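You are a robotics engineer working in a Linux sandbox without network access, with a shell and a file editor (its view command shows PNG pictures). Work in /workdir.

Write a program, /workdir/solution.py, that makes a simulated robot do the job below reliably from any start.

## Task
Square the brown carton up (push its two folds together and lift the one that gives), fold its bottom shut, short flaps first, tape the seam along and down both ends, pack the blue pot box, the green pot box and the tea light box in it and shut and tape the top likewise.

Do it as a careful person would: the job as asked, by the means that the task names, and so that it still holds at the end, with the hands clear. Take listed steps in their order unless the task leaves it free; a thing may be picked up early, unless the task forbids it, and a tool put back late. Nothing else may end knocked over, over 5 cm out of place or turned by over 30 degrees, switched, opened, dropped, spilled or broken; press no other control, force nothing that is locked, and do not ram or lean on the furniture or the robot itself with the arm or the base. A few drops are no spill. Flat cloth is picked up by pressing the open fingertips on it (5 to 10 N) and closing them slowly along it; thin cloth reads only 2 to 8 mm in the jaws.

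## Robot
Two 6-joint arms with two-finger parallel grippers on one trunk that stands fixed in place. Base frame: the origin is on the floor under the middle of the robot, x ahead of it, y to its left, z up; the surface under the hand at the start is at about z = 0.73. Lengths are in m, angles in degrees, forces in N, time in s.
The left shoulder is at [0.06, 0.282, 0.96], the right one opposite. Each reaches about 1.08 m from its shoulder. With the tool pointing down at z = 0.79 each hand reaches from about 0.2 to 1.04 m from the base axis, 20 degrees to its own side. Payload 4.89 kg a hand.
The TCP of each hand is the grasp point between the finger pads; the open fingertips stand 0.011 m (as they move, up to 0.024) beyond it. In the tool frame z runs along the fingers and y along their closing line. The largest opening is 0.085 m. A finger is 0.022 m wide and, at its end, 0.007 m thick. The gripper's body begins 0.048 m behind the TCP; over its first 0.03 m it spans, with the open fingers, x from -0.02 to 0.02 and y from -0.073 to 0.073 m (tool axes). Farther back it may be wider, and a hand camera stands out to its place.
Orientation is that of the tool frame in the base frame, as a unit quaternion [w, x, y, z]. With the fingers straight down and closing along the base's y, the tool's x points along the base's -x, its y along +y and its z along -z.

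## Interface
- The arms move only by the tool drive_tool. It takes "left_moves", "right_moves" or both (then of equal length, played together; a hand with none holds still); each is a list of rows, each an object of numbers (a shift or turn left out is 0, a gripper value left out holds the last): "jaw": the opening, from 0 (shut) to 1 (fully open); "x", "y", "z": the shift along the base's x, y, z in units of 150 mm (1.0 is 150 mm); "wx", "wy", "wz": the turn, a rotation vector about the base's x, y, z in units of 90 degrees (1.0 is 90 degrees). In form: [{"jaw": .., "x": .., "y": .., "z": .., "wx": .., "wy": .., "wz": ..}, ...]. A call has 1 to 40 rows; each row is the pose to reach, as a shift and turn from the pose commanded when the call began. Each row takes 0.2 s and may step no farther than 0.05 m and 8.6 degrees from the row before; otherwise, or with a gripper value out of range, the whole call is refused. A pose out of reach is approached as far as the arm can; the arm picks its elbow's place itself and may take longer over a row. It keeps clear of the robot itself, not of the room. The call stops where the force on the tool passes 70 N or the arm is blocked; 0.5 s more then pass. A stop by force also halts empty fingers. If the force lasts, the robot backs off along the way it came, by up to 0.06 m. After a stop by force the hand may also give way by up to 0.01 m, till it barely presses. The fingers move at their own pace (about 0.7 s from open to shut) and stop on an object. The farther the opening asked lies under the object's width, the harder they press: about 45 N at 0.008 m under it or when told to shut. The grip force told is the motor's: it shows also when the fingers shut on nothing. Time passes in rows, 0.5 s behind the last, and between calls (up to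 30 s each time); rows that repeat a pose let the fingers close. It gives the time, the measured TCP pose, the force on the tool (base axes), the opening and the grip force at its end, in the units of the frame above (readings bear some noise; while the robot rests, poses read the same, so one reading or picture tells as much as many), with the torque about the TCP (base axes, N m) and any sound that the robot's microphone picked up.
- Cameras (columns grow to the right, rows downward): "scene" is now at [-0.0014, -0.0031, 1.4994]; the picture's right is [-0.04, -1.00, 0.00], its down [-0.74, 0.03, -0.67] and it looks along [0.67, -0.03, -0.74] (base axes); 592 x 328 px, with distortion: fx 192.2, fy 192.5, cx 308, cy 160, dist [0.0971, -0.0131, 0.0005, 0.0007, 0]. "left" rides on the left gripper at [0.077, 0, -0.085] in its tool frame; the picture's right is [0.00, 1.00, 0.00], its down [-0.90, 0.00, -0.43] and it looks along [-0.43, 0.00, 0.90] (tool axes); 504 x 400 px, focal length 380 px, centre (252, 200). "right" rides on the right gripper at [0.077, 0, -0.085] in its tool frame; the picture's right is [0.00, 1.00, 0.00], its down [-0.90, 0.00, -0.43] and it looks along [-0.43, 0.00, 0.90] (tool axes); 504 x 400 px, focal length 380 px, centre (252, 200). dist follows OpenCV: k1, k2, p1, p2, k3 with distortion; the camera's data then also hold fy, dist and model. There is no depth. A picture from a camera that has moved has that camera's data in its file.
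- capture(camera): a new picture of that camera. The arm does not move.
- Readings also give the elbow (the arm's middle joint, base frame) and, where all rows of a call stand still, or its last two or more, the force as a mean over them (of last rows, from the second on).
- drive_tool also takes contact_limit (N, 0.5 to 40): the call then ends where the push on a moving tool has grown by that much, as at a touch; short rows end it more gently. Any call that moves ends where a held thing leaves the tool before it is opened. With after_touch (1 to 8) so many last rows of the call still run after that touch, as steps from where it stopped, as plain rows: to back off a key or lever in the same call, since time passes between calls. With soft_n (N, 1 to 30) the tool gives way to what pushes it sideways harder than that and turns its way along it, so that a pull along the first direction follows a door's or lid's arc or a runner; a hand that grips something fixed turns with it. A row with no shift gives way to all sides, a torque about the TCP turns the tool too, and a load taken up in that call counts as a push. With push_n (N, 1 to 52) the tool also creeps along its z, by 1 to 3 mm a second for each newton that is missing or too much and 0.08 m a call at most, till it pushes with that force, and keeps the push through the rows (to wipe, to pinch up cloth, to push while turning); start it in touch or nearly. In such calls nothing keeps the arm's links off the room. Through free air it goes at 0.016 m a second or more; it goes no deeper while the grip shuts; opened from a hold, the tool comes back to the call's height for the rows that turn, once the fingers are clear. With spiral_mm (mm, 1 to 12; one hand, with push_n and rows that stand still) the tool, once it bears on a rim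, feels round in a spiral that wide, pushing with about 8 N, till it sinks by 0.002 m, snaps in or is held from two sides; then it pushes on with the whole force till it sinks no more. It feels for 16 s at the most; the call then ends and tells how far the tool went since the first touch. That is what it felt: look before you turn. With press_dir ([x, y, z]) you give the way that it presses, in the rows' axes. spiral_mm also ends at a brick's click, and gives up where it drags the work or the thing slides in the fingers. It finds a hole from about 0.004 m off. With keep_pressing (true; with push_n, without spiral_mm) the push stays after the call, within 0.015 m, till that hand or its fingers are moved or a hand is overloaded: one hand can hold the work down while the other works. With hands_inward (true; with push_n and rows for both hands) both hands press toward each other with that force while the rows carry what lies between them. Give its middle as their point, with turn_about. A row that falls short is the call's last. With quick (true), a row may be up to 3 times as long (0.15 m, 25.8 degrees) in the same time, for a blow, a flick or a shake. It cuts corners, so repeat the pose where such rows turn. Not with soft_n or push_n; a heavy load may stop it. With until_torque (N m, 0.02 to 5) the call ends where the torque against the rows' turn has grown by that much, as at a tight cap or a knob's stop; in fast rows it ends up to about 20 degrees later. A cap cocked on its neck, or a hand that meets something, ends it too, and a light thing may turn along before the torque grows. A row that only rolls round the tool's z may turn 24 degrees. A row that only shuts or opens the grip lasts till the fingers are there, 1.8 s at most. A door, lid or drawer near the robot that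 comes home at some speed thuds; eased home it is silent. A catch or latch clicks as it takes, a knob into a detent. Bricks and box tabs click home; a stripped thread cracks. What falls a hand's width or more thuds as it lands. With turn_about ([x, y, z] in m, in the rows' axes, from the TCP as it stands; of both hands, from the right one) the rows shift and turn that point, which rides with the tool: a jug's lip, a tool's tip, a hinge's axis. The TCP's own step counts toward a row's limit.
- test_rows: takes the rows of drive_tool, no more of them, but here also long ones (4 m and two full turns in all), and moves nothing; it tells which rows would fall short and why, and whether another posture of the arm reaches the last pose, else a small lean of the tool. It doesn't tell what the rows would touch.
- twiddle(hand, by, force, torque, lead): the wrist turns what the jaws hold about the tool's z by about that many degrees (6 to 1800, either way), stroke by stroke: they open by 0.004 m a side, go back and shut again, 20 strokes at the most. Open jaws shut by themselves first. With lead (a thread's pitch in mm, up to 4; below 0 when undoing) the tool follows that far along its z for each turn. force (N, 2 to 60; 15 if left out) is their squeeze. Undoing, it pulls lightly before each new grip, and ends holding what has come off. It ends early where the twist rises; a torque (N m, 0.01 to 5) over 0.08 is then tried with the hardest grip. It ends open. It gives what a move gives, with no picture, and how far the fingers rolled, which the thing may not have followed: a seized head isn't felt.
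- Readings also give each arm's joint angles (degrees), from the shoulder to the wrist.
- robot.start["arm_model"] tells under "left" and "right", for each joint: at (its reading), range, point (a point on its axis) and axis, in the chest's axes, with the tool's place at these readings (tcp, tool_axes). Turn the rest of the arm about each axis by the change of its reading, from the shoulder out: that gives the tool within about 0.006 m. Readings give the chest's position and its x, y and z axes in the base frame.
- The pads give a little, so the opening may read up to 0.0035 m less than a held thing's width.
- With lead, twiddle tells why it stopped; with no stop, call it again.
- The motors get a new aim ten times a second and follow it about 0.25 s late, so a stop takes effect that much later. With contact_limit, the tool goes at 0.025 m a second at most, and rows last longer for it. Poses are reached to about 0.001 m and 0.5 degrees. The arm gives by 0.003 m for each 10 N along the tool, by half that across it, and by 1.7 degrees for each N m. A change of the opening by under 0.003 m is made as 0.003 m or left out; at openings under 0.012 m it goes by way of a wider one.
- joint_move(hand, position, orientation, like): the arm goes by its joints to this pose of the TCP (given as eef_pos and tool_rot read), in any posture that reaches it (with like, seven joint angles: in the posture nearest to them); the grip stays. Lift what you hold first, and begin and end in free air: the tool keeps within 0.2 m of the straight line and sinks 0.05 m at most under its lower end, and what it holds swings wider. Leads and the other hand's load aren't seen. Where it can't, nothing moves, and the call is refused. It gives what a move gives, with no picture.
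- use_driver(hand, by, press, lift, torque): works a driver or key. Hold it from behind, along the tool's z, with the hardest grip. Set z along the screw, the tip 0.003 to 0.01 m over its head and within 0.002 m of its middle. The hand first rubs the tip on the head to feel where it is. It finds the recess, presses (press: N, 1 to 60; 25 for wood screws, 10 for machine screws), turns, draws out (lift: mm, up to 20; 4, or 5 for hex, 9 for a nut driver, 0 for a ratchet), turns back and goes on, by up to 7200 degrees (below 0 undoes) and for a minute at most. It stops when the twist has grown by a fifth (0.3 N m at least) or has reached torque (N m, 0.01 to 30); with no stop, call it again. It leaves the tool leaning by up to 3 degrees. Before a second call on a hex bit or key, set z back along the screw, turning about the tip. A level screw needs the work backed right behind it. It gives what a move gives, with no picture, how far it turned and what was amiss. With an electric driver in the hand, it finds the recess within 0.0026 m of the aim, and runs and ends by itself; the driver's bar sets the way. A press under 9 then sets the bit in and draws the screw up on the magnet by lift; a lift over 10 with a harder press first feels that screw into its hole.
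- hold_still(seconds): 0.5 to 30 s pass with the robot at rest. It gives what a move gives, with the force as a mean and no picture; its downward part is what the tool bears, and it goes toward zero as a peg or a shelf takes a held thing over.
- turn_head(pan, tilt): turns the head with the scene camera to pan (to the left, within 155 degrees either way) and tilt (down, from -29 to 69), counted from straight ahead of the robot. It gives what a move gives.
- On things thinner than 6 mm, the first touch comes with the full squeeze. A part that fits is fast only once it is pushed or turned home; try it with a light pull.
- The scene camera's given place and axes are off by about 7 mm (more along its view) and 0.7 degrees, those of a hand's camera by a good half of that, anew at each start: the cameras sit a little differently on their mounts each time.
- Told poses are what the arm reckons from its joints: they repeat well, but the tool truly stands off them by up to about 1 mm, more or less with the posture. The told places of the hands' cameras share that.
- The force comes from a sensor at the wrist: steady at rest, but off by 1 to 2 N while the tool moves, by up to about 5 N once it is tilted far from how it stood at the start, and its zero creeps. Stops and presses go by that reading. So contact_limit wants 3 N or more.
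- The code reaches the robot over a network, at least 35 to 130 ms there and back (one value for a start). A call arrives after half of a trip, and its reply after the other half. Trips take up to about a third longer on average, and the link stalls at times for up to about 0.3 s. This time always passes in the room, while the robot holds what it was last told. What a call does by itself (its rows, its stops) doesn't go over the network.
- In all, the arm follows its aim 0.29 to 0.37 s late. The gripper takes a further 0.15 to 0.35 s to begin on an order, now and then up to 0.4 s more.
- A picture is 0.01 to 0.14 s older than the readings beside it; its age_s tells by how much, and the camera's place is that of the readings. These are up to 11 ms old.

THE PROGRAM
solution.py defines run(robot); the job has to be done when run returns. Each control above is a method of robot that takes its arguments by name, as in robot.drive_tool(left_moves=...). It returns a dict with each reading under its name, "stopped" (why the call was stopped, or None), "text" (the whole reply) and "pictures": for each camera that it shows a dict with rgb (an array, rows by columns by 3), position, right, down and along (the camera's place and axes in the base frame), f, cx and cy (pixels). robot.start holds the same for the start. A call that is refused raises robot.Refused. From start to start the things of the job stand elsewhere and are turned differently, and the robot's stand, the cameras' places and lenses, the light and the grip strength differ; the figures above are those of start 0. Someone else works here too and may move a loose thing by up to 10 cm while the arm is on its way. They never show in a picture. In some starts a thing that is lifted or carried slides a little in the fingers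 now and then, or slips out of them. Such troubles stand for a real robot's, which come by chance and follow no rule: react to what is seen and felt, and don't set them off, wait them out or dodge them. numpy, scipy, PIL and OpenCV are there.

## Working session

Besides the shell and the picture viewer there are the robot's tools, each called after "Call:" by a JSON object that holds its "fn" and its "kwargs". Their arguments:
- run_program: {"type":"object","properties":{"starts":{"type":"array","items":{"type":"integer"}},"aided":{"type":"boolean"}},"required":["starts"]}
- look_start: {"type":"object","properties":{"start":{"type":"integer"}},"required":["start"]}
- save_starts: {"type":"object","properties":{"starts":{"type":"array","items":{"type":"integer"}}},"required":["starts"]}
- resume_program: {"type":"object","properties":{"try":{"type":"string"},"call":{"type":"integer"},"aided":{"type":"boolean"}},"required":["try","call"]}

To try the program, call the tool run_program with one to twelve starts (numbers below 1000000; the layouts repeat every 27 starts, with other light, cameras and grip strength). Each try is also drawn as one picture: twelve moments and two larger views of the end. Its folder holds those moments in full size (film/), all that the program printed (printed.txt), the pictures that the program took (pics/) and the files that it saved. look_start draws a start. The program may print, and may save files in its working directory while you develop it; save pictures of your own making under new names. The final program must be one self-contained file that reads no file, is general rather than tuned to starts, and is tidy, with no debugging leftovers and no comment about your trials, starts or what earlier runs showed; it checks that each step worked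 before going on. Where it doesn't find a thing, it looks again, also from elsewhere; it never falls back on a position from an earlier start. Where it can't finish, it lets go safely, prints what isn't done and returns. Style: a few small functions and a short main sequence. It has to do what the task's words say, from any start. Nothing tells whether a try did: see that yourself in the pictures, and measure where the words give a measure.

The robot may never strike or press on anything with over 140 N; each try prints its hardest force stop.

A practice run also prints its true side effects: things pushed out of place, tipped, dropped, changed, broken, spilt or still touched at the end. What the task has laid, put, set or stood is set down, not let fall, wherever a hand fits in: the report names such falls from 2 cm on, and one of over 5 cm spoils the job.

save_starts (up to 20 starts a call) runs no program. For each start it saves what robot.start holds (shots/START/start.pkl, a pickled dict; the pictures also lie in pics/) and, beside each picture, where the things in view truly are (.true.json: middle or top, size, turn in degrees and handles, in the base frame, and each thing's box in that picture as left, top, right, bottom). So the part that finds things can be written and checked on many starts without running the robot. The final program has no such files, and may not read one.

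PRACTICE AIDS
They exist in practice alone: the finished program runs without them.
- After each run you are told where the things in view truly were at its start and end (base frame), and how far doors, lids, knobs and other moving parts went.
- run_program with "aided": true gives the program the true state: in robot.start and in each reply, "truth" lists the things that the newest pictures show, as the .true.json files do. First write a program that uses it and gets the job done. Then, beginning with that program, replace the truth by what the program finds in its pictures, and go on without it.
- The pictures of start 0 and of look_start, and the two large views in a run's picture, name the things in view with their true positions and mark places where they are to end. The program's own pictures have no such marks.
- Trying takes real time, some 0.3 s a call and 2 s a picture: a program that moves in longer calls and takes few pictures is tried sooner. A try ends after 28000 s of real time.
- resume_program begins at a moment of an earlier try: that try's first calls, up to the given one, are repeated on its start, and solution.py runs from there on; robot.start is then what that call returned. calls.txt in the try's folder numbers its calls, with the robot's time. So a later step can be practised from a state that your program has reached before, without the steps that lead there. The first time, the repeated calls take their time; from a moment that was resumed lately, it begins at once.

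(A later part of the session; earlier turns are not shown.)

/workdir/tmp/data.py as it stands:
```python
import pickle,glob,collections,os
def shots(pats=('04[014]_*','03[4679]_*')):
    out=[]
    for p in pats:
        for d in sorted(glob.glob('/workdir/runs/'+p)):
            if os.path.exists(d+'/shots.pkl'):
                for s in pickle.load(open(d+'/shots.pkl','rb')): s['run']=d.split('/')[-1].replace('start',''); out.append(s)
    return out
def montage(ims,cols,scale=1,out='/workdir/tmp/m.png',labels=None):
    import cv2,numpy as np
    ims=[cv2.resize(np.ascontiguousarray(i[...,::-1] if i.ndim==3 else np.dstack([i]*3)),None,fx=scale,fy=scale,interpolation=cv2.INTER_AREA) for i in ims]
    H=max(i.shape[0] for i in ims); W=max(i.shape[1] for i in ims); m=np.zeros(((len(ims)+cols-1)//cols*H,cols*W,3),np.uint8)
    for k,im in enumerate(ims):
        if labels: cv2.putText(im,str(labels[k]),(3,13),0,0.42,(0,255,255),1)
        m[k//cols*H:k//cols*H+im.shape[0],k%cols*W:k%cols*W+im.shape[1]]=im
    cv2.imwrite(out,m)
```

View /workdir/tmp/m1.png

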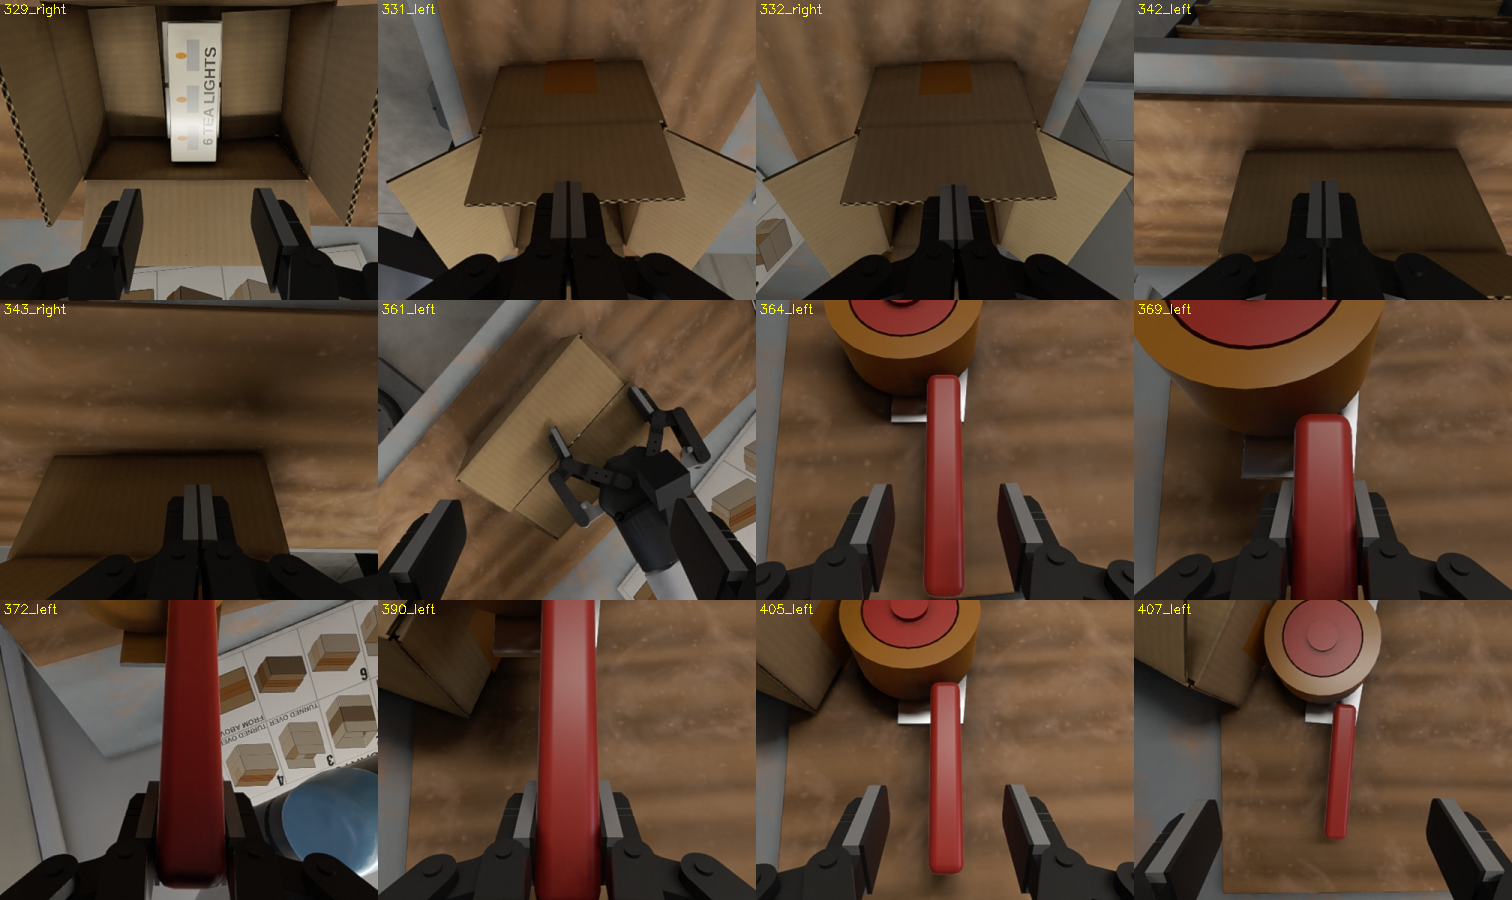

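View /workdir/tmp/m2.png

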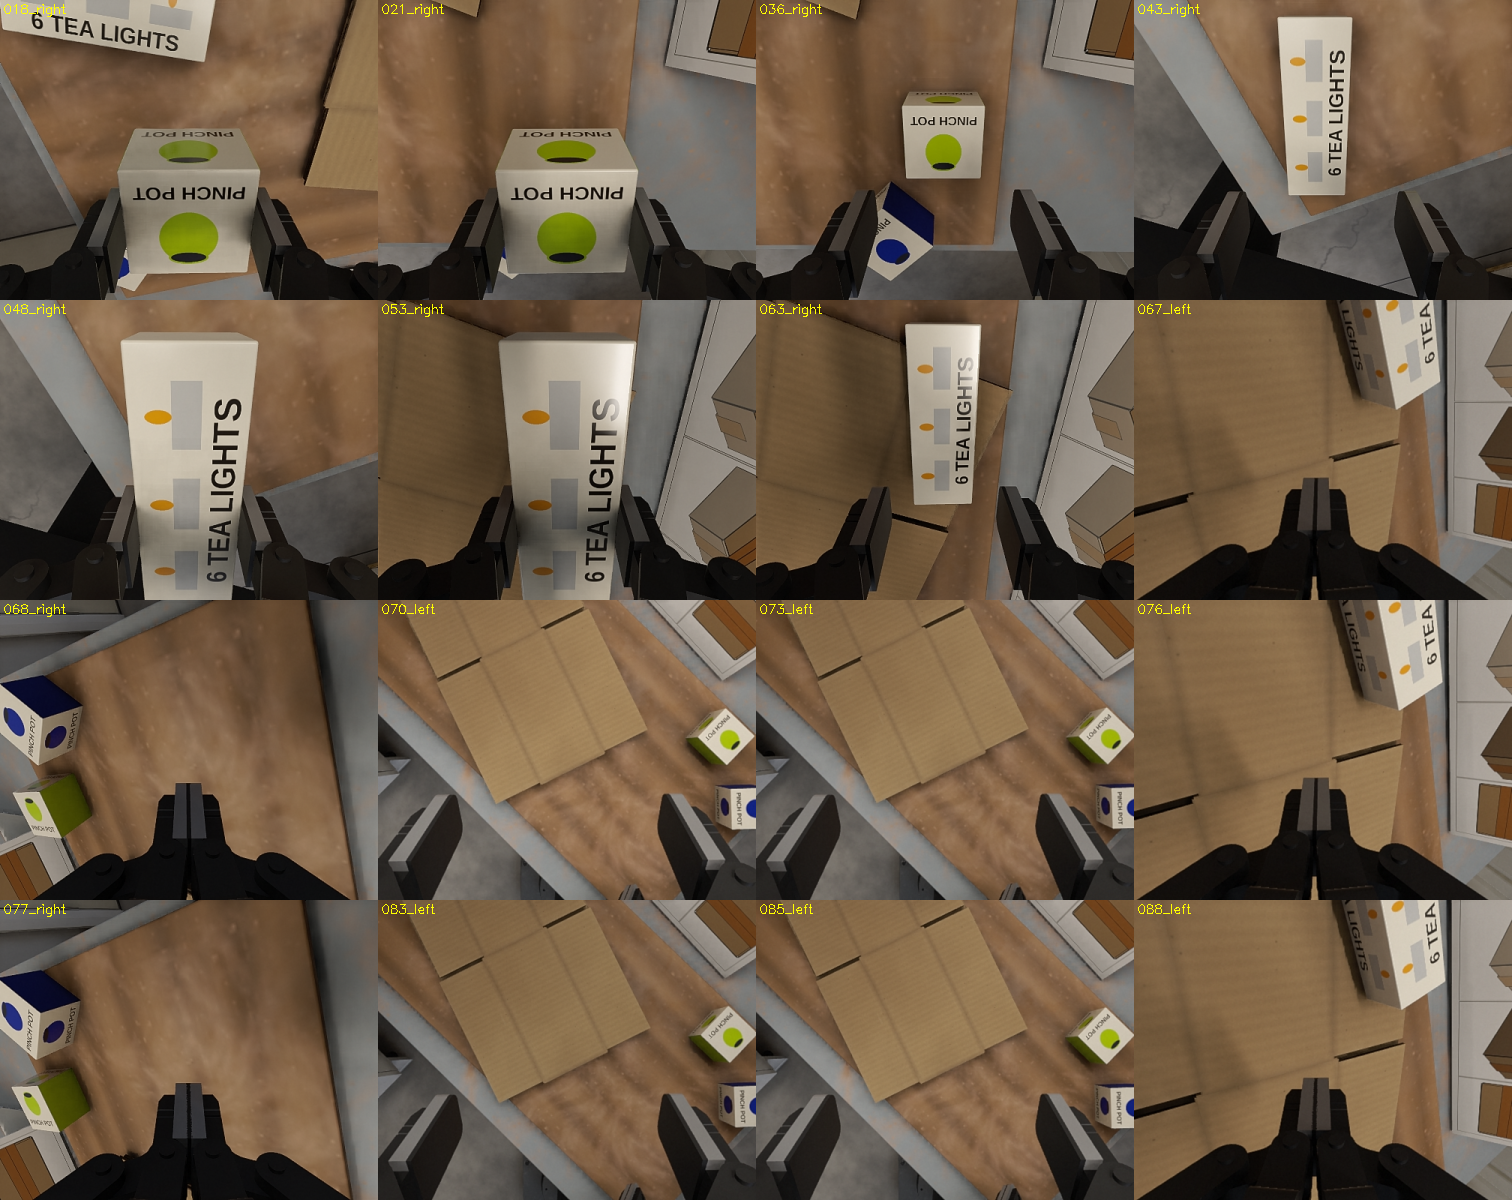

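```bash
cd /workdir && cat src/d2_eyes.py; for r in 171 170 168; do ls runs/058_start$r/pics | grep left.png | tr '\n' ' '; echo; done
```

```text
# ---------------------------------------------------------------- how the things look

PICTURE = CAMERA @ turn(Z, 90)  # a hand camera's right, down and along in the tool frame
TAPE_WIDTH = 0.048
NEAR, FAR = 0.03, 0.11          # how far around its last place a thing is sought
CONVINCING = {'board': 0.3, 'leaflet': 0.3, GUN: 0.45, 'flat carton': 0.2, **dict.fromkeys(BOXES, 0.57)}
ANY_WAY = {GUN: 180, TEA: 90, GREEN: 45, BLUE: 45}  # the turn, to either side, that covers all the ways a thing can lie
SUPPORT = {}  # DEV


def block(size, rounding=0.0):
    corners = np.array(list(itertools.product((-1, 1), repeat=3)))
    bulges = rounding * np.array([unit(v) for v in itertools.product((0, 1), repeat=3) if any(v)])
    return (corners[:, None] * (np.array(size) / 2 - rounding + bulges)).reshape(-1, 3)


def fingers_shape(frame):
    """The open fingers: the light side of each, and its dark pad with the rounded end."""
    pad = [(s * (0.0059 + 0.0051 * cosd(a)), 0.0046 + 0.0051 * sind(a)) for s in (-1, 1) for a in (0, 30, 60, 90)]
    pad += [(-0.011, -0.027), (0.011, -0.027)]
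    return ([(frame @ shift(0.011, s * 0.0467, -0.01) @ turn(Y, 90), rectangle(0.034, 0.0051), WHITE) for s in (-1, 1)]
            + [(frame, np.array([(x, s * y, z) for x, z in pad for y in (0.0425, 0.0441)]), DARK) for s in (-1, 1)])


def board_shape(frame):
    return [(frame @ shift(z=-0.006), block((*BOARD, 0.012)), WARM)]


def leaflet_shape(frame):
    return [(frame @ turn(X, LEAFLET_LEAN + 90), rectangle(*LEAFLET), WHITE)]


def gun_shape(frame):
    """The handle, the hub, the face and the whole of the roll, and the corner of the side plate."""
    roll = frame @ shift(0.0367, 0.0091, 0.0538)
    return [(frame @ shift(-0.0878, -0.018, 0.028), block((0.13, 0.0209, 0.038), 0.005), RED), (roll, circle(0.0372), RED),
            (roll, circle(0.0541), None), (roll, np.vstack([circle(0.0541), circle(0.0541) - TAPE_WIDTH * Z]), None),
            (frame @ shift(-0.0229, -0.004, 0.0023), rectangle(0.03, 0.055), None)]


def box_shape(frame, name, toppled=False):
    """A box on its side has the frame of an upright one whose lid would be in the place of its upper face."""
    top = frame @ shift(z=BOXES[name][2])
    length, width, height = np.array(BOXES[name])[[0, 2, 1] if toppled else [0, 1, 2]]
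    return [(top, rectangle(length - 0.001, width - 0.001), None if toppled else WHITE),
            (top @ shift(z=-height / 2), block((length, width, height), 0.0012), None)]


def flat_shape(frame):
    """The upper layer: a long panel, and a short one that slopes down to the fold that gives, which is at the frame's x."""
    crease = frame @ shift(0.03, 0, 0.0128)
    outlines = [(crease @ shift(y=s * (WALL + FLAP) / 2), rectangle(0.0057, FLAP), DARK) for s in (-1, 1)]
    for panel, length in ((crease @ shift(-LENGTH / 2), LENGTH), (crease @ turn(Y, 2.2) @ shift(WIDTH / 2), WIDTH)):
        outlines += [(panel, rectangle(length, WALL), BUFF), (panel, rectangle(length - 0.0055, FLAT[1]), BUFF)]
    return outlines


def carton_shape(frame, shear, flaps):
    """Both faces of the walls and flaps. flaps tells how far those that show are folded inward, by hand and kind."""
    outlines = []
    for hand, long in itertools.product(HANDS, (True, False)):
        at = hinge(frame, hand, long) @ (shift(y=-WIDTH / 2 * sind(shear)) if long else turn(Z, -shear))
        width, high = (LENGTH, WALL) if long else (WIDTH, WALL - 0.008)
        plates = [(at @ shift(z=-high), high, width)]
        if frame[2, 3] > BOARD_TOP + UPRIGHT + FLAP / 2:
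            low = FLAP + (WALL - high) / 2
            plates.append((at @ shift(z=-high - low), low, width - 0.0055))
        if (hand, long) in flaps:
            plates.append((at @ turn(Y, -flaps[hand, long]), FLAP + 0.0007, width - 0.0055))
        outlines += [(foot @ shift(x, 0, tall / 2) @ turn(Y, 90), rectangle(tall, wide), None) for foot, tall, wide in plates for x in (0, CARD)]
    return outlines


def tape_shape(frame):
    return [(frame @ shift(z=0.001), rectangle(LENGTH + 2 * CARD, TAPE_WIDTH), RED)]


def shape_of(name, frame, shear=0.0, left=0.0, right=0.0):
    plain = {'board': board_shape, 'leaflet': leaflet_shape, GUN: gun_shape, 'flat carton': flat_shape}
    if name in plain or name in BOXES:
        return plain[name](frame) if name in plain else box_shape(frame, name)
    state = name.split()[0]
    folded = 90 if state in ('shut', 'taped') else -47 if 'spread' in name else 0
    flaps = {('left', True): folded + left, ('right', True): folded + right}
    if state == 'open':
        flaps.update({(hand, False): 0 for hand in HANDS})
    seam = {'shut': [(frame @ shift(z=0.0005), rectangle(LENGTH, 0.002), DARK)], 'taped': tape_shape(frame)}
    return carton_shape(frame, shear, flaps) + seam.get(state, [])


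def doubts(name):
    """By how much the values after x, y and yaw may be off: a box's height and tilt, the carton's shear and long flaps."""
    if name in BOXES:
        return [0.004, 6, 6]
    if 'carton' in name and 'flat' not in name:
        return [6 if name == 'open carton' else 1] + [6 if 'spread' in name else 2] * 2
    return []


def moved(name, guess, values):
    frame = level(guess, guess[2, 3]) @ shift(*values[:2]) @ turn(Z, values[2])
    if name in BOXES:
        middle = BOXES[name][2] / 2
        return frame @ shift(z=middle + values[3]) @ turn(X, values[4]) @ turn(Y, values[5]) @ shift(z=-middle)
    return frame


def looks_right(views, name, frame):
    """The parts that count for little in the whole outline: the tape on the seam, and the gun's handle."""
    if name == 'taped carton':
        return refined(views, lambda off: tape_shape(frame @ shift(y=off[0]) @ turn(Z, off[1])), np.zeros(2), np.array([0.002, 1])).support() > 0.15
    return name != GUN or Match(views, lambda off: gun_shape(frame @ shift(*off))[:1], np.zeros(2)).support() > 0.18


def blueness(views, frame):
    """How much bluer than green the pot is that is pictured on a lid."""
    lid = apply(frame, [(x, y, BOXES[BLUE][2]) for x in np.linspace(-0.022, 0.022, 11) for y in np.linspace(-0.022, 0.022, 11)])
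    cells = [view.cells(apply(inv(view.camera), lid)) for view in views]
    tints = [view.colours[at][view.free[at]] @ [0, -1, 1] for view, at in zip(views, cells)]
    return np.hstack([tint - np.median(tint) for tint in tints if len(tint)]).mean()


def sighted(views, name, guess, reach, swing, step=0.006, bench=None, toppled=False):
    """The frame at which the views show that thing, within reach of the guess and turned by up to swing; or None."""
    def shape(values):
        frame = moved(name, guess, values)
        return box_shape(frame, name, True) if toppled else shape_of(name, frame, *values[3:])
    spread = np.array([step, step, 3, *doubts(name)])
    near = refined(views, shape, 0 * spread, spread)
    matches = [near] + searched(views, shape, spread, reach, np.arange(-swing, swing + 1, 7.5), step)
    for match in sorted(matches, key=lambda match: -match.support() * (1.1 if match is near else 1)):
        frame = moved(name, guess, match.values)
        if match.support() > CONVINCING.get(name, 0.28) and looks_right(views, name, frame) and (not bench or bench.has_room(name, frame)):
            SUPPORT[name] = match  # DEV
            return frame
    return None


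def facing(frame, direction):
    """The frame, turned round if its x points away from that direction."""
    return frame if frame[:3, 0] @ direction > 0 else frame @ turn(Z, 180)


def finger_balls(tool, opening):
    tip = 0.011 + 0.013 * np.sqrt(max(0, 1 - opening / OPEN))
    chain = np.array([(0, opening / 2 + 0.005, tip - 0.008, 0.012), (0, opening / 2 + 0.01, tip - 0.035, 0.015),
                      (0, opening / 2 + 0.02, tip - 0.047, 0.016), (0, 0.055, -0.06, 0.022)])
    balls = np.vstack([np.linspace(a, b, 4) * [1, s, 1, 1] for a, b in zip(chain, chain[1:]) for s in (-1, 1)])
    return np.c_[apply(tool, balls[:, :3]), balls[:, 3]]


class Eyes:
    def __init__(self, robot, arms):
        self.robot, self.arms = robot, arms
        self.mounts = {}    # hand: where its camera really sits, in the frame that it is told to have
        self.blueness = {}  # name: of the two pot boxes, as first entered

    def view(self, camera):
        picture, arms = self.robot.capture(camera=camera)['pictures'][camera], self.arms
        if camera in HANDS and camera not in self.mounts:
            self.calibrate(camera, [self.robot.start['pictures'][camera], picture])
        told = pose(picture['position'], np.array([picture[axis] for axis in ('right', 'down', 'along')]).T)
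        balls = [finger_balls(arms.measured(h), arms.width(h)) for h in HANDS]
        balls += [arm_balls(h, joints(h, arms.measured(h)), opening=None) for h in HANDS if h != camera]
        return View(picture, told @ self.mounts.get(camera, pose()), np.vstack(balls))

    def calibrate(self, hand, pictures):
        """A camera sees its own open fingers shifted by as much as it sits off its place."""
        views = [View(picture, PICTURE, np.zeros((0, 4))) for picture in pictures]
        match = max((refined(views, lambda off: fingers_shape(pose(PICTURE[:3, :3] @ off)), np.zeros(3), np.array([0.003, 0.003, 0.005]))
                     for _ in range(3)), key=Match.support)
        self.mounts[hand] = pose(-match.values)

    def glance(self):
        """Board and leaflet as the head sees them, or None."""
        views = [self.view('scene')]
        board = sighted(views, 'board', shift(0.6, 0.1, BOARD_TOP), (0.4, 0.6), 90, step=0.02)
        if board is None:
            return None
        board = facing(board, cross(Z, board[:3, 3]))
        leaflet = sighted(views, 'leaflet', board @ shift(0, -0.31, 0.121), (0.3, 0.12), 30, step=0.012)
        return None if leaflet is None else Bench(board, leaflet)

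    def survey(self, bench):
        """Enter on the bench what the hands' cameras show; tells what is still missing."""
        views, reach = [self.view(hand) for hand in HANDS], np.array(BOARD) / 2
        if not bench.lying:
            for name, doubt in (('board', 0.06), ('leaflet', 0.05)):
                closer = sighted(views, name, getattr(bench, name), doubt, 7.5)
                setattr(bench, name, getattr(bench, name) if closer is None else closer)
        searches = {GUN: (reach, 180, 0.01), **{name: (reach + 0.04, ANY_WAY[name], 0.006) for name in reversed(BOXES)},
                    'flat carton': (reach - 0.05, 180, 0.008)}
        for name in [name for name in searches if name not in (*bench.lying, bench.shape)]:
            found = sighted(views, name, bench.board, *searches[name], bench)
            if found is not None:
                bench.note(name, level(found, BOARD_TOP))
                if name in (BLUE, GREEN):
                    self.blueness[name] = blueness(views, found)
        missing = [name for name in searches if name not in (*bench.lying, bench.shape)]
        if not missing and self.blueness[GREEN] > self.blueness[BLUE]:
            bench.lying[BLUE], bench.lying[GREEN] = bench.lying[GREEN], bench.lying[BLUE]
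        return missing

    def find(self, name, guess, hands, reach, bench):
        """Where the hands' cameras show a thing, or None. A box may have fallen on its side, or onto another."""
        views, wide = [self.view(hand) for hand in hands], reach > NEAR and name in ANY_WAY
        found = sighted(views, name, guess, reach, ANY_WAY[name] if wide else 15 + 250 * reach, bench=bench)
        if found is not None or name not in BOXES:
            return found
        found = sighted(views, name, guess, reach, 90, bench=bench, toppled=True)
        if found is not None:
            return max((found @ turned for turned in box_turns(name)), key=lambda T: T[:3, 0] @ guess[:3, 0])
        return sighted(views, name, level(guess, BOARD_TOP + 0.044), reach, ANY_WAY[name], bench=bench) if wide else None

    def held(self, name, hand, grip):
        """The tool's pose in the frame of the thing that it holds, which may have slid and turned between the fingers; or None."""
        def slid(values):
            return grip @ shift(values[0], 0, values[1]) @ turn(Y, values[2])

        def shape(values):
            return shape_of(name, self.arms.measured(hand) @ inv(slid(values)))
        views, spread = [self.view(hand)], np.array([0.002, 0.002, 2])
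        matches = [refined(views, shape, 0 * spread, spread)] + searched(views, shape, spread, (0.018, 0.018), range(-18, 19, 3), 0.002)
        match = max(matches, key=lambda match: match.scores(match.values[None], 0.001)[0] - norm(match.values / spread))
        SUPPORT[name] = match  # DEV
        return slid(match.values) if match.support() > 0.4 else None
000_left.png 005_left.png 009_left.png 067_left.png 100_left.png 103_left.png 115_left.png 135_left.png 139_left.png 143_left.png 147_left.png 194_left.png 208_left.png 214_left.png 247_left.png 249_left.png 331_left.png 342_left.png 361_left.png 364_left.png 369_left.png 372_left.png 390_left.png 405_left.png 407_left.png 
000_left.png 005_left.png 009_left.png 012_left.png 049_left.png 052_left.png 064_left.png 087_left.png 091_left.png 096_left.png 100_left.png 152_left.png 166_left.png 172_left.png 206_left.png 208_left.png 269_left.png 273_left.png 275_left.png 288_left.png 290_left.png 301_left.png 320_left.png 323_left.png 328_left.png 331_left.png 380_left.png 394_left.png 
000_left.png 005_left.png 010_left.png 045_left.png 080_left.png 083_left.png 095_left.png 116_left.png 120_left.png 124_left.png 128_left.png 178_left.png 192_left.png 198_left.png 234_left.png 236_left.png 317_left.png 328_left.png 347_left.png 350_left.png 355_left.png 358_left.png 406_left.png 419_left.png 
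```

```bash
cd /workdir && cat src/d1_match.py
```

```text
# ---------------------------------------------------------------- matching shapes to pictures
# A shape is a list of convex outlines: frame, corners in that frame, and the tint by which the inside stands out, if any.

WHITE, DARK, RED, WARM, BUFF = (0, 0.3, 0.7), (-0.3, -0.4, -0.3), (1, -1, 0), (1, 0, -1), (-0.8, 1.4, 0)
BY_CHANCE = 0.2


def rectangle(length, width):
    return np.array([[1, 1, 0], [-1, 1, 0], [-1, -1, 0], [1, -1, 0]]) * [length / 2, width / 2, 0]


def circle(radius):
    return radius * np.array([heading(deg) for deg in range(0, 360, 15)])


def hidden(eye, points, outlines):
    """Which points lie behind one of the rectangles."""
    behind = np.zeros(len(points), bool)
    for frame, corners, _ in outlines:
        if len(corners) == 4:
            a, b = apply(inv(frame), eye), apply(inv(frame), points)
            t = a[2] / (a[2] - b[:, 2] + 1e-12)
            behind |= (t > 0) & (t < 0.995) & (abs(a + t[:, None] * (b - a))[:, :2] < corners[0, :2]).all(axis=1)
    return behind


class View:
    """A picture, the pose of its camera, and the part of it that the balls of the arms leave free."""

    def __init__(self, picture, camera, balls):
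        self.camera, self.maps = camera, {}
        self.lens = np.array([[picture['f'], 0, picture['cx']], [0, picture.get('fy', picture['f']), picture['cy']], [0, 0, 1]])
        image = cv2.undistort(np.float32(picture['rgb']) + 20, self.lens, np.array(picture.get('dist', [0.0] * 5)))
        self.colours = np.log(np.maximum(image, 20))
        v, u = np.indices(image.shape[:2])
        rays = np.dstack([u, v, np.ones_like(u)]) @ inv(self.lens).T
        rays = np.float32(rays / norm(rays, axis=2, keepdims=True))
        free = image.min(axis=2) > 19.9
        for centre, radius in zip(apply(inv(camera), balls[:, :3]), balls[:, 3]):
            if norm(centre) > radius:
                free &= rays @ np.float32(centre) < np.sqrt(centre @ centre - radius ** 2)
        self.free = cv2.erode(np.uint8(free), np.ones((5, 5)), borderValue=0) > 0

    def pixels(self, points):
        """Of points in the camera's frame."""
        return points[..., :2] / np.maximum(points[..., 2:], 0.01) * np.diag(self.lens)[:2] + self.lens[:2, 2]

    def cells(self, points):
        u, v = np.moveaxis(self.pixels(points) + 0.5, -1, 0).astype(int)
        return v.clip(0, self.free.shape[0] - 1), u.clip(0, self.free.shape[1] - 1)

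    def ridges(self, tint):
        """For 24 directions, how strong an edge runs across that direction at each pixel, from 0 to 255."""
        grey = self.colours.mean(axis=2, keepdims=True)
        image = self.colours @ np.float32(tint) if tint else 2 * self.colours - grey
        (v, u), found = np.mgrid[-7:8, -7:8], [None] * 24
        for i in range(12):
            c, s = cosd(15 * i), sind(15 * i)
            kernel = (u * c + v * s) * np.exp(-(u * c + v * s) ** 2 / 2.9 - (v * c - u * s) ** 2 / 32)
            step = cv2.filter2D(image, -1, 2 * kernel / abs(kernel).sum())
            for j, size in ((i, step), (i + 12, -step)) if tint else ((i, norm(step, axis=2) / 1.7),):
                ahead, behind = (cv2.warpAffine(size, np.array([[1, 0, k * c], [0, 1, k * s]]), size.shape[::-1]) for k in (1, -1))
                faint = 0.05 + 3 * np.median(abs(size[::4, ::4]))
                found[j] = np.uint8(255 * size ** 2 / (size ** 2 + faint ** 2)) * (self.free & (size >= np.maximum(ahead, behind).clip(0)))
        return found if tint else found[:12] * 2

    def near_edges(self, tint, blur):
        if (tint, blur) not in self.maps:
            if not blur:
                maps = self.ridges(tint)
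            else:
                disc = cv2.getStructuringElement(cv2.MORPH_ELLIPSE, (2 * blur + 1,) * 2)
                maps = [cv2.GaussianBlur(cv2.dilate(one, disc), None, 0.8 * blur) for one in self.near_edges(tint, 0)]
            self.maps[tint, blur] = np.array(maps)
        return self.maps[tint, blur]

    def marks(self, outlines):
        """For each outline, points on its visible edges, and the direction in which the inside lies from each."""
        eye = self.camera[:3, 3]
        for frame, corners, _ in outlines:
            seen_from = inv(self.camera) @ frame
            if corners[:, 2].any():
                corners = corners[cv2.convexHull(np.float32(self.pixels(apply(seen_from, corners))), None, True, False)[:, 0]]
            elif apply(inv(frame), eye)[2] < 0:
                corners = corners[::-1]
            ring = np.vstack([corners, corners[:1]])
            along = np.r_[0, np.cumsum(norm(np.diff(ring, axis=0), axis=1))]
            step = np.clip(along[-1] / 60, 0.012 * apart(frame, self.camera), 0.012)
            points, ahead = (np.array([np.interp(np.arange(d, along[-1], step) + more, along, axis) for axis in ring.T]).T
                             for d, more in ((step / 2, 0), (step / 2, 1e-4)))
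            u, v = (self.pixels(apply(seen_from, ahead)) - self.pixels(apply(seen_from, points))).T
            shown = ~hidden(eye, apply(frame, points), outlines)
            yield points[shown], np.round(np.degrees(np.arctan2(-u, v)) / 15).astype(int)[shown] % 24


class Match:
    """How well shape(values) lies on the edges in the views, for values near the given ones."""

    def __init__(self, views, shape, values):
        outlines, nudged = shape(values), [shape(values + nudge) for nudge in 1e-4 * np.eye(len(values))]
        self.values, self.groups = values, []
        for view in views:
            for i, (points, directions) in enumerate(view.marks(outlines)):
                here, *there = (apply(inv(view.camera) @ some[i][0], points) for some in [outlines] + nudged)
                if len(points):
                    self.groups.append((view, outlines[i][2], directions, np.float32(here), np.float32((np.array(there) - here) / 1e-4)))

    def look_up(self, trials, tolerance):
        """For each trial and each mark: how near it is to a strong edge, and whether it can be seen."""
        strength, seen = [], []
        for view, tint, directions, points, slopes in self.groups:
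            blur = 2 ** int(np.log2(np.clip(tolerance * view.lens[0, 0] / np.median(norm(points, axis=1)), 1, 16)))
            v, u = view.cells(points + np.tensordot(np.float32(trials - self.values), slopes, 1))
            strength.append(view.near_edges(tint, blur)[directions, v, u])
            seen.append(view.free[v, u])
        return np.hstack(strength) / np.float32(255), np.hstack(seen)

    def scores(self, trials, tolerance):
        strength, seen = self.look_up(trials, tolerance)
        return ((strength - BY_CHANCE) * seen).sum(axis=1)

    def supports(self, trials, tolerance):
        """The mean strength of the edges under the marks that can be seen; less where only a few can."""
        strength, seen = self.look_up(trials, tolerance)
        return (strength * seen).sum(axis=1) / (seen.sum(axis=1) + 25)

    def support(self):
        return self.supports(self.values[None], 0.002)[0]


def refined(views, shape, start, spread):
    """The match near the start values, found by ever narrower random trials."""
    values, scatter = np.array(start, float), np.diag(spread) ** 2
    for tolerance in (0.008, 0.004, 0.002, 0.001):
        match = Match(views, shape, values)
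        for _ in range(4):
            trials = CHANCE.multivariate_normal(values, scatter, 400)
            scores = match.scores(trials, tolerance) - 0.5 * (((trials - start) / spread) ** 2).sum(axis=1)
            leading = trials[np.argsort(-scores)[:40]]
            values, scatter = leading.mean(axis=0), 1.5 * np.cov(leading.T) + np.diag(spread) ** 2 * (10 * tolerance) ** 2
    return Match(views, shape, values)


def searched(views, shape, spread, reach, yaws, step):
    """Matches at the most likely places; the first values are x, y and yaw."""
    xs, ys = (np.array_split(np.arange(-r, r, step), int(r / step / 16) + 1) for r in np.broadcast_to(reach, 2))
    tiles = [np.pad(list(itertools.product(x, y, [yaw])), [(0, 0), (0, len(spread) - 3)]) for x in xs for y in ys for yaw in yaws]
    supports = np.hstack([Match(views, shape, tile.mean(axis=0)).supports(tile, 1.3 * step) for tile in tiles])
    trials, found = np.vstack(tiles), []
    for _ in range(2 + len(xs)):
        start = trials[np.argmax(supports)]
        supports[(norm(trials[:, :2] - start[:2], axis=1) < 4 * step) & (abs(trials[:, 2] - start[2]) < 100)] = 0
        found.append(refined(views, shape, start, spread))
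    return found
```

```bash
cd /workdir && python3 - <<'EOF'
import sys,cv2
sys.path.insert(0,'tmp')
from data import montage
L=[('171',n) for n in (139,143,147,369,372,390)]+[('170',n) for n in (96,100,152,328,331,380)]+[('168',n) for n in (124,128,178,355,358,406)]
montage([cv2.imread('runs/058_start%s/pics/%03d_left.png'%x)[...,::-1] for x in L],6,0.5,labels=L)
EOF
cat src/z_dev.py | sed -n 60,228p
```

```text
    for s in (1, -1):
        point, stand = apply(c, (0.1 * s, 0, -0.03)), job.stand()
        views = [{h: viewing(point, -c[:3, :3] @ [s * cosd(a), sind(a), 0] * slant - Z, d, heading(b))} for h in HANDS for slant in (1.0, 0.7) for a in (0, 25, -25)
                 for d in (0.3, 0.24) for b in range(0, 360, 45)]
        def cost(v):
            (h, q), = angles(v).items()
            other = [arm_balls(o, stand[o]) for o in HANDS if o != h]
            return abs(q - stand[h]).max() / 100 + 3 * (-(v[h] @ CAMERA)[2, 2]) - 200 * min(ENOUGH, *margins({h: q}, blocks, {}, OPEN, other))
        v = min(views, key=cost)
        job.travel(v, 0.085)
        job.arms.robot.capture(camera=next(iter(v)))
        job.rest(v)


def carton_state(K):
    return ' '.join('%s=%s' % (''.join(w[0] for w in n.split()[2:]), t['now']) for n, t in sorted(K.items()) if 'carton' in n and 'now' in t)


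LOG, NOTES, STATES, JOBS = [], [], [], []


def log(*words):
    LOG.append(' '.join(map(str, words)))


INJECT, BUDGET = (), {}


def inject(logged, tag, kw):
    """Practice only: let go of the held thing somewhere on its way, to try the recovery."""
    job = JOBS[0]
    for hand, (name, _) in job.arms.held.items():
        rows = kw.get(hand + '_moves')
        kind = 'box' if name in BOXES and 'pack' in tag else 'taping' if name == GUN and 'rip' in job.arms.sounds and 'snap' not in job.arms.sounds else 'gun' if name == GUN else None
        if not rows or kind not in INJECT:
            continue
        dice = np.random.default_rng(int(logged.start['pictures']['scene']['rgb'].sum()) + len(BUDGET))
        left = BUDGET.setdefault((kind, name), dice.uniform(*{'box': (0.08, 0.55), 'taping': (0.0, 0.3), 'gun': (0.1, 2.4)}[kind]))
        way = np.cumsum(norm(np.diff([[0, 0, 0]] + [[r['x'], r['y'], r['z']] for r in rows], axis=0), axis=1)) * 0.15
        BUDGET[kind, name] -= way[-1]
        if way[-1] > left >= 0:
            k = min(len(rows), int(np.searchsorted(way, left)) + 2)
            for key in [key for key in kw if key.endswith('_moves')]:
                kw[key] = [dict(r) for r in kw[key][:k]]
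            for r in kw[hand + '_moves'][-2:]:
                r['jaw'] = min(1, (job.arms.width(hand) + 0.02) / 0.085)
            kw.pop('contact_limit', None)
            NOTES.append('%d:INJ %s' % (logged.n + 1, name[:4]))
            return True


class Logged:
    def __init__(self, robot):
        self.r, self.start, self.Refused, self.n, self.last, self.shots = robot, robot.start, robot.Refused, globals().get('FIRST', 0), robot.start, []

    def __getattr__(self, name):
        def call(**kw):
            st = [f.name for f in traceback.extract_stack()]
            tag = '>'.join(x for x in st[st.index('run') + 2:-1] if x not in ('glide', 'slide', '_drive', 'swing', 'persist', '<lambda>', '<listcomp>', 'call', 'step', 'view', 'spy'))
            fake = name == 'drive_tool' and INJECT and JOBS and inject(self, tag, kw)
            out = getattr(self.r, name)(**kw)
            if fake:
                out = dict(self.r.hold_still(seconds=0.8), stopped='row 1 (injected): the held thing left the tool')
                self.n += 1
            self.n += 1
            if name == 'capture':
                t = out.get('truth') or []
                K = {x['name']: x for x in (t['things'] if isinstance(t, dict) else t)}
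                log('%3d %s %s  %s' % (self.n, tag, kw['camera'], carton_state(K)))
                fr, ctx = sys._getframe(), {}
                while fr:
                    if fr.f_code.co_name in ('find', 'held'):
                        ctx = dict(shape=fr.f_locals['name'], guess=fr.f_locals.get('guess'), grip=fr.f_locals.get('grip'))
                    fr = fr.f_back
                self.shots.append(dict(ctx, n=self.n, tag=tag, camera=kw['camera'], pic=out['pictures'][kw['camera']], truth=K,
                                       reading={k: v for k, v in self.last.items() if k not in ('pictures', 'truth', 'arm_model')}))
                return out
            self.last = out
            hands = [h for h in HANDS if h + '_moves' in kw] or HANDS
            heard = [l for l in out['text'].splitlines() if 'heard' in l]
            short = ' '.join(l for l in out['text'].splitlines() if 'reach' in l)
            if short or out['stopped'] and 'left the tool' not in out['stopped']:
                NOTES.append('%d:stop' % self.n)
            log('%3d t%.0f %s x%d %s %s %s' % (self.n, out['time_s'], tag, len(kw.get(hands[0] + '_moves', [])), ' '.join(
                '%s p%s F%s w%.4f g%.0f' % (h[0].upper(), np.array(out[h + '_eef_pos']), np.round(out[h + '_force'], 1), out[h + '_grip_width'], out[h + '_grip_force'])
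                for h in hands), 'STOP ' + out['stopped'] if out['stopped'] else short, ' '.join(heard)))
            return out
        return call


def spied(method):
    plain = getattr(Eyes, method)

    def spy(eyes, *args):
        n, name = len(eyes.robot.shots), args[0]
        SUPPORT.clear()
        found = plain(eyes, *args)
        K = {k: v for s in eyes.robot.shots[n:] for k, v in s['truth'].items()}
        if method == 'survey':
            log('   => missing', found, {k: round(float(m.support()), 2) for k, m in SUPPORT.items()})
            NOTES.extend(found)
        elif found is None:
            log('   =>', name, 'NOT FOUND')
            NOTES.append('%d:no %s' % (eyes.robot.n, name))
        else:
            m, true = SUPPORT[name], None
            if method == 'find':
                true = true_frame(name, K, found)
                tilt = ' tilt %.0f (%s)' % (np.degrees(np.arccos(min(1, found[2, 2]))), K.get(name, {}).get('tilt')) if name in BOXES else ''
                log('   =>', name, 'sup %.2f' % m.support(), 'moved', off(args[1], found), 'error', true is not None and off(true, found), tilt, m.values[3:] if 'carton' in name else '')
            else:
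                if name == GUN and 'red tape gun' in K:
                    true = true_gun_grip(K['red tape gun'], tool_of(eyes.robot.last, 'left'))
                log('   => held', name, 'sup %.2f' % m.support(), m.values * [1000, 1000, 1], true is not None and 1000 * (apply(true @ inv(found), ROLLER) - ROLLER + [0, 0, 0.0022]))
        return found
    setattr(Eyes, method, spy)


for _name in ('survey', 'find', 'held'):
    spied(_name)
plain_run = run


def recorded(name):
    plain = getattr(Job, name)

    def step(job, *args):
        JOBS[:] = [job]
        state = {k: v for k, v in vars(job).items() if k not in ('arms', 'eyes', 'robot')}
        state = dict(state, bench=job.bench and vars(job.bench), opening=job.opening and vars(job.opening))
        STATES.append((job.robot.n, name, args, pickle.dumps((state, job.eyes.mounts, job.arms.held))))
        try:
            return plain(job, *args)
        except Trouble as e:
            log(traceback.format_exc(limit=-4))
            NOTES.append('%d:%s' % (job.robot.n, e))
            raise
    setattr(Job, name, step)


for _name in ('survey', 'square_up', 'fold_short_flaps', 'fold_long_flaps', 'tape', 'turn_over', 'spread_long_flaps', 'pack', 'carry', 'let_go'):
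    recorded(_name)


def restored(robot, blob):
    state, mounts, held = pickle.loads(blob)
    job = Job(robot)
    vars(job).update(state)
    job.eyes.mounts, job.arms.held = mounts, held
    job.bench = Bench(None, None)
    vars(job.bench).update(state['bench'])
    job.opening = Opening(1, 30)
    vars(job.opening).update(state['opening'] or {})
    return job


def run(robot):
    logged = Logged(robot)
    try:
        plain_run(logged)
        if STATES and STATES[-1][1] == 'tape' and 'FIRST' not in globals():
            inspect_ends(JOBS[0])
    except Exception:
        print(traceback.format_exc(limit=-3))
    logged.capture(camera='scene')
    print('; '.join(dict.fromkeys(NOTES))[:600])
    open('log.txt', 'w').write('\n'.join(LOG) + '\n')
    pickle.dump(logged.shots, open('shots.pkl', 'wb'))
    pickle.dump(STATES, open('states.pkl', 'wb'))
```

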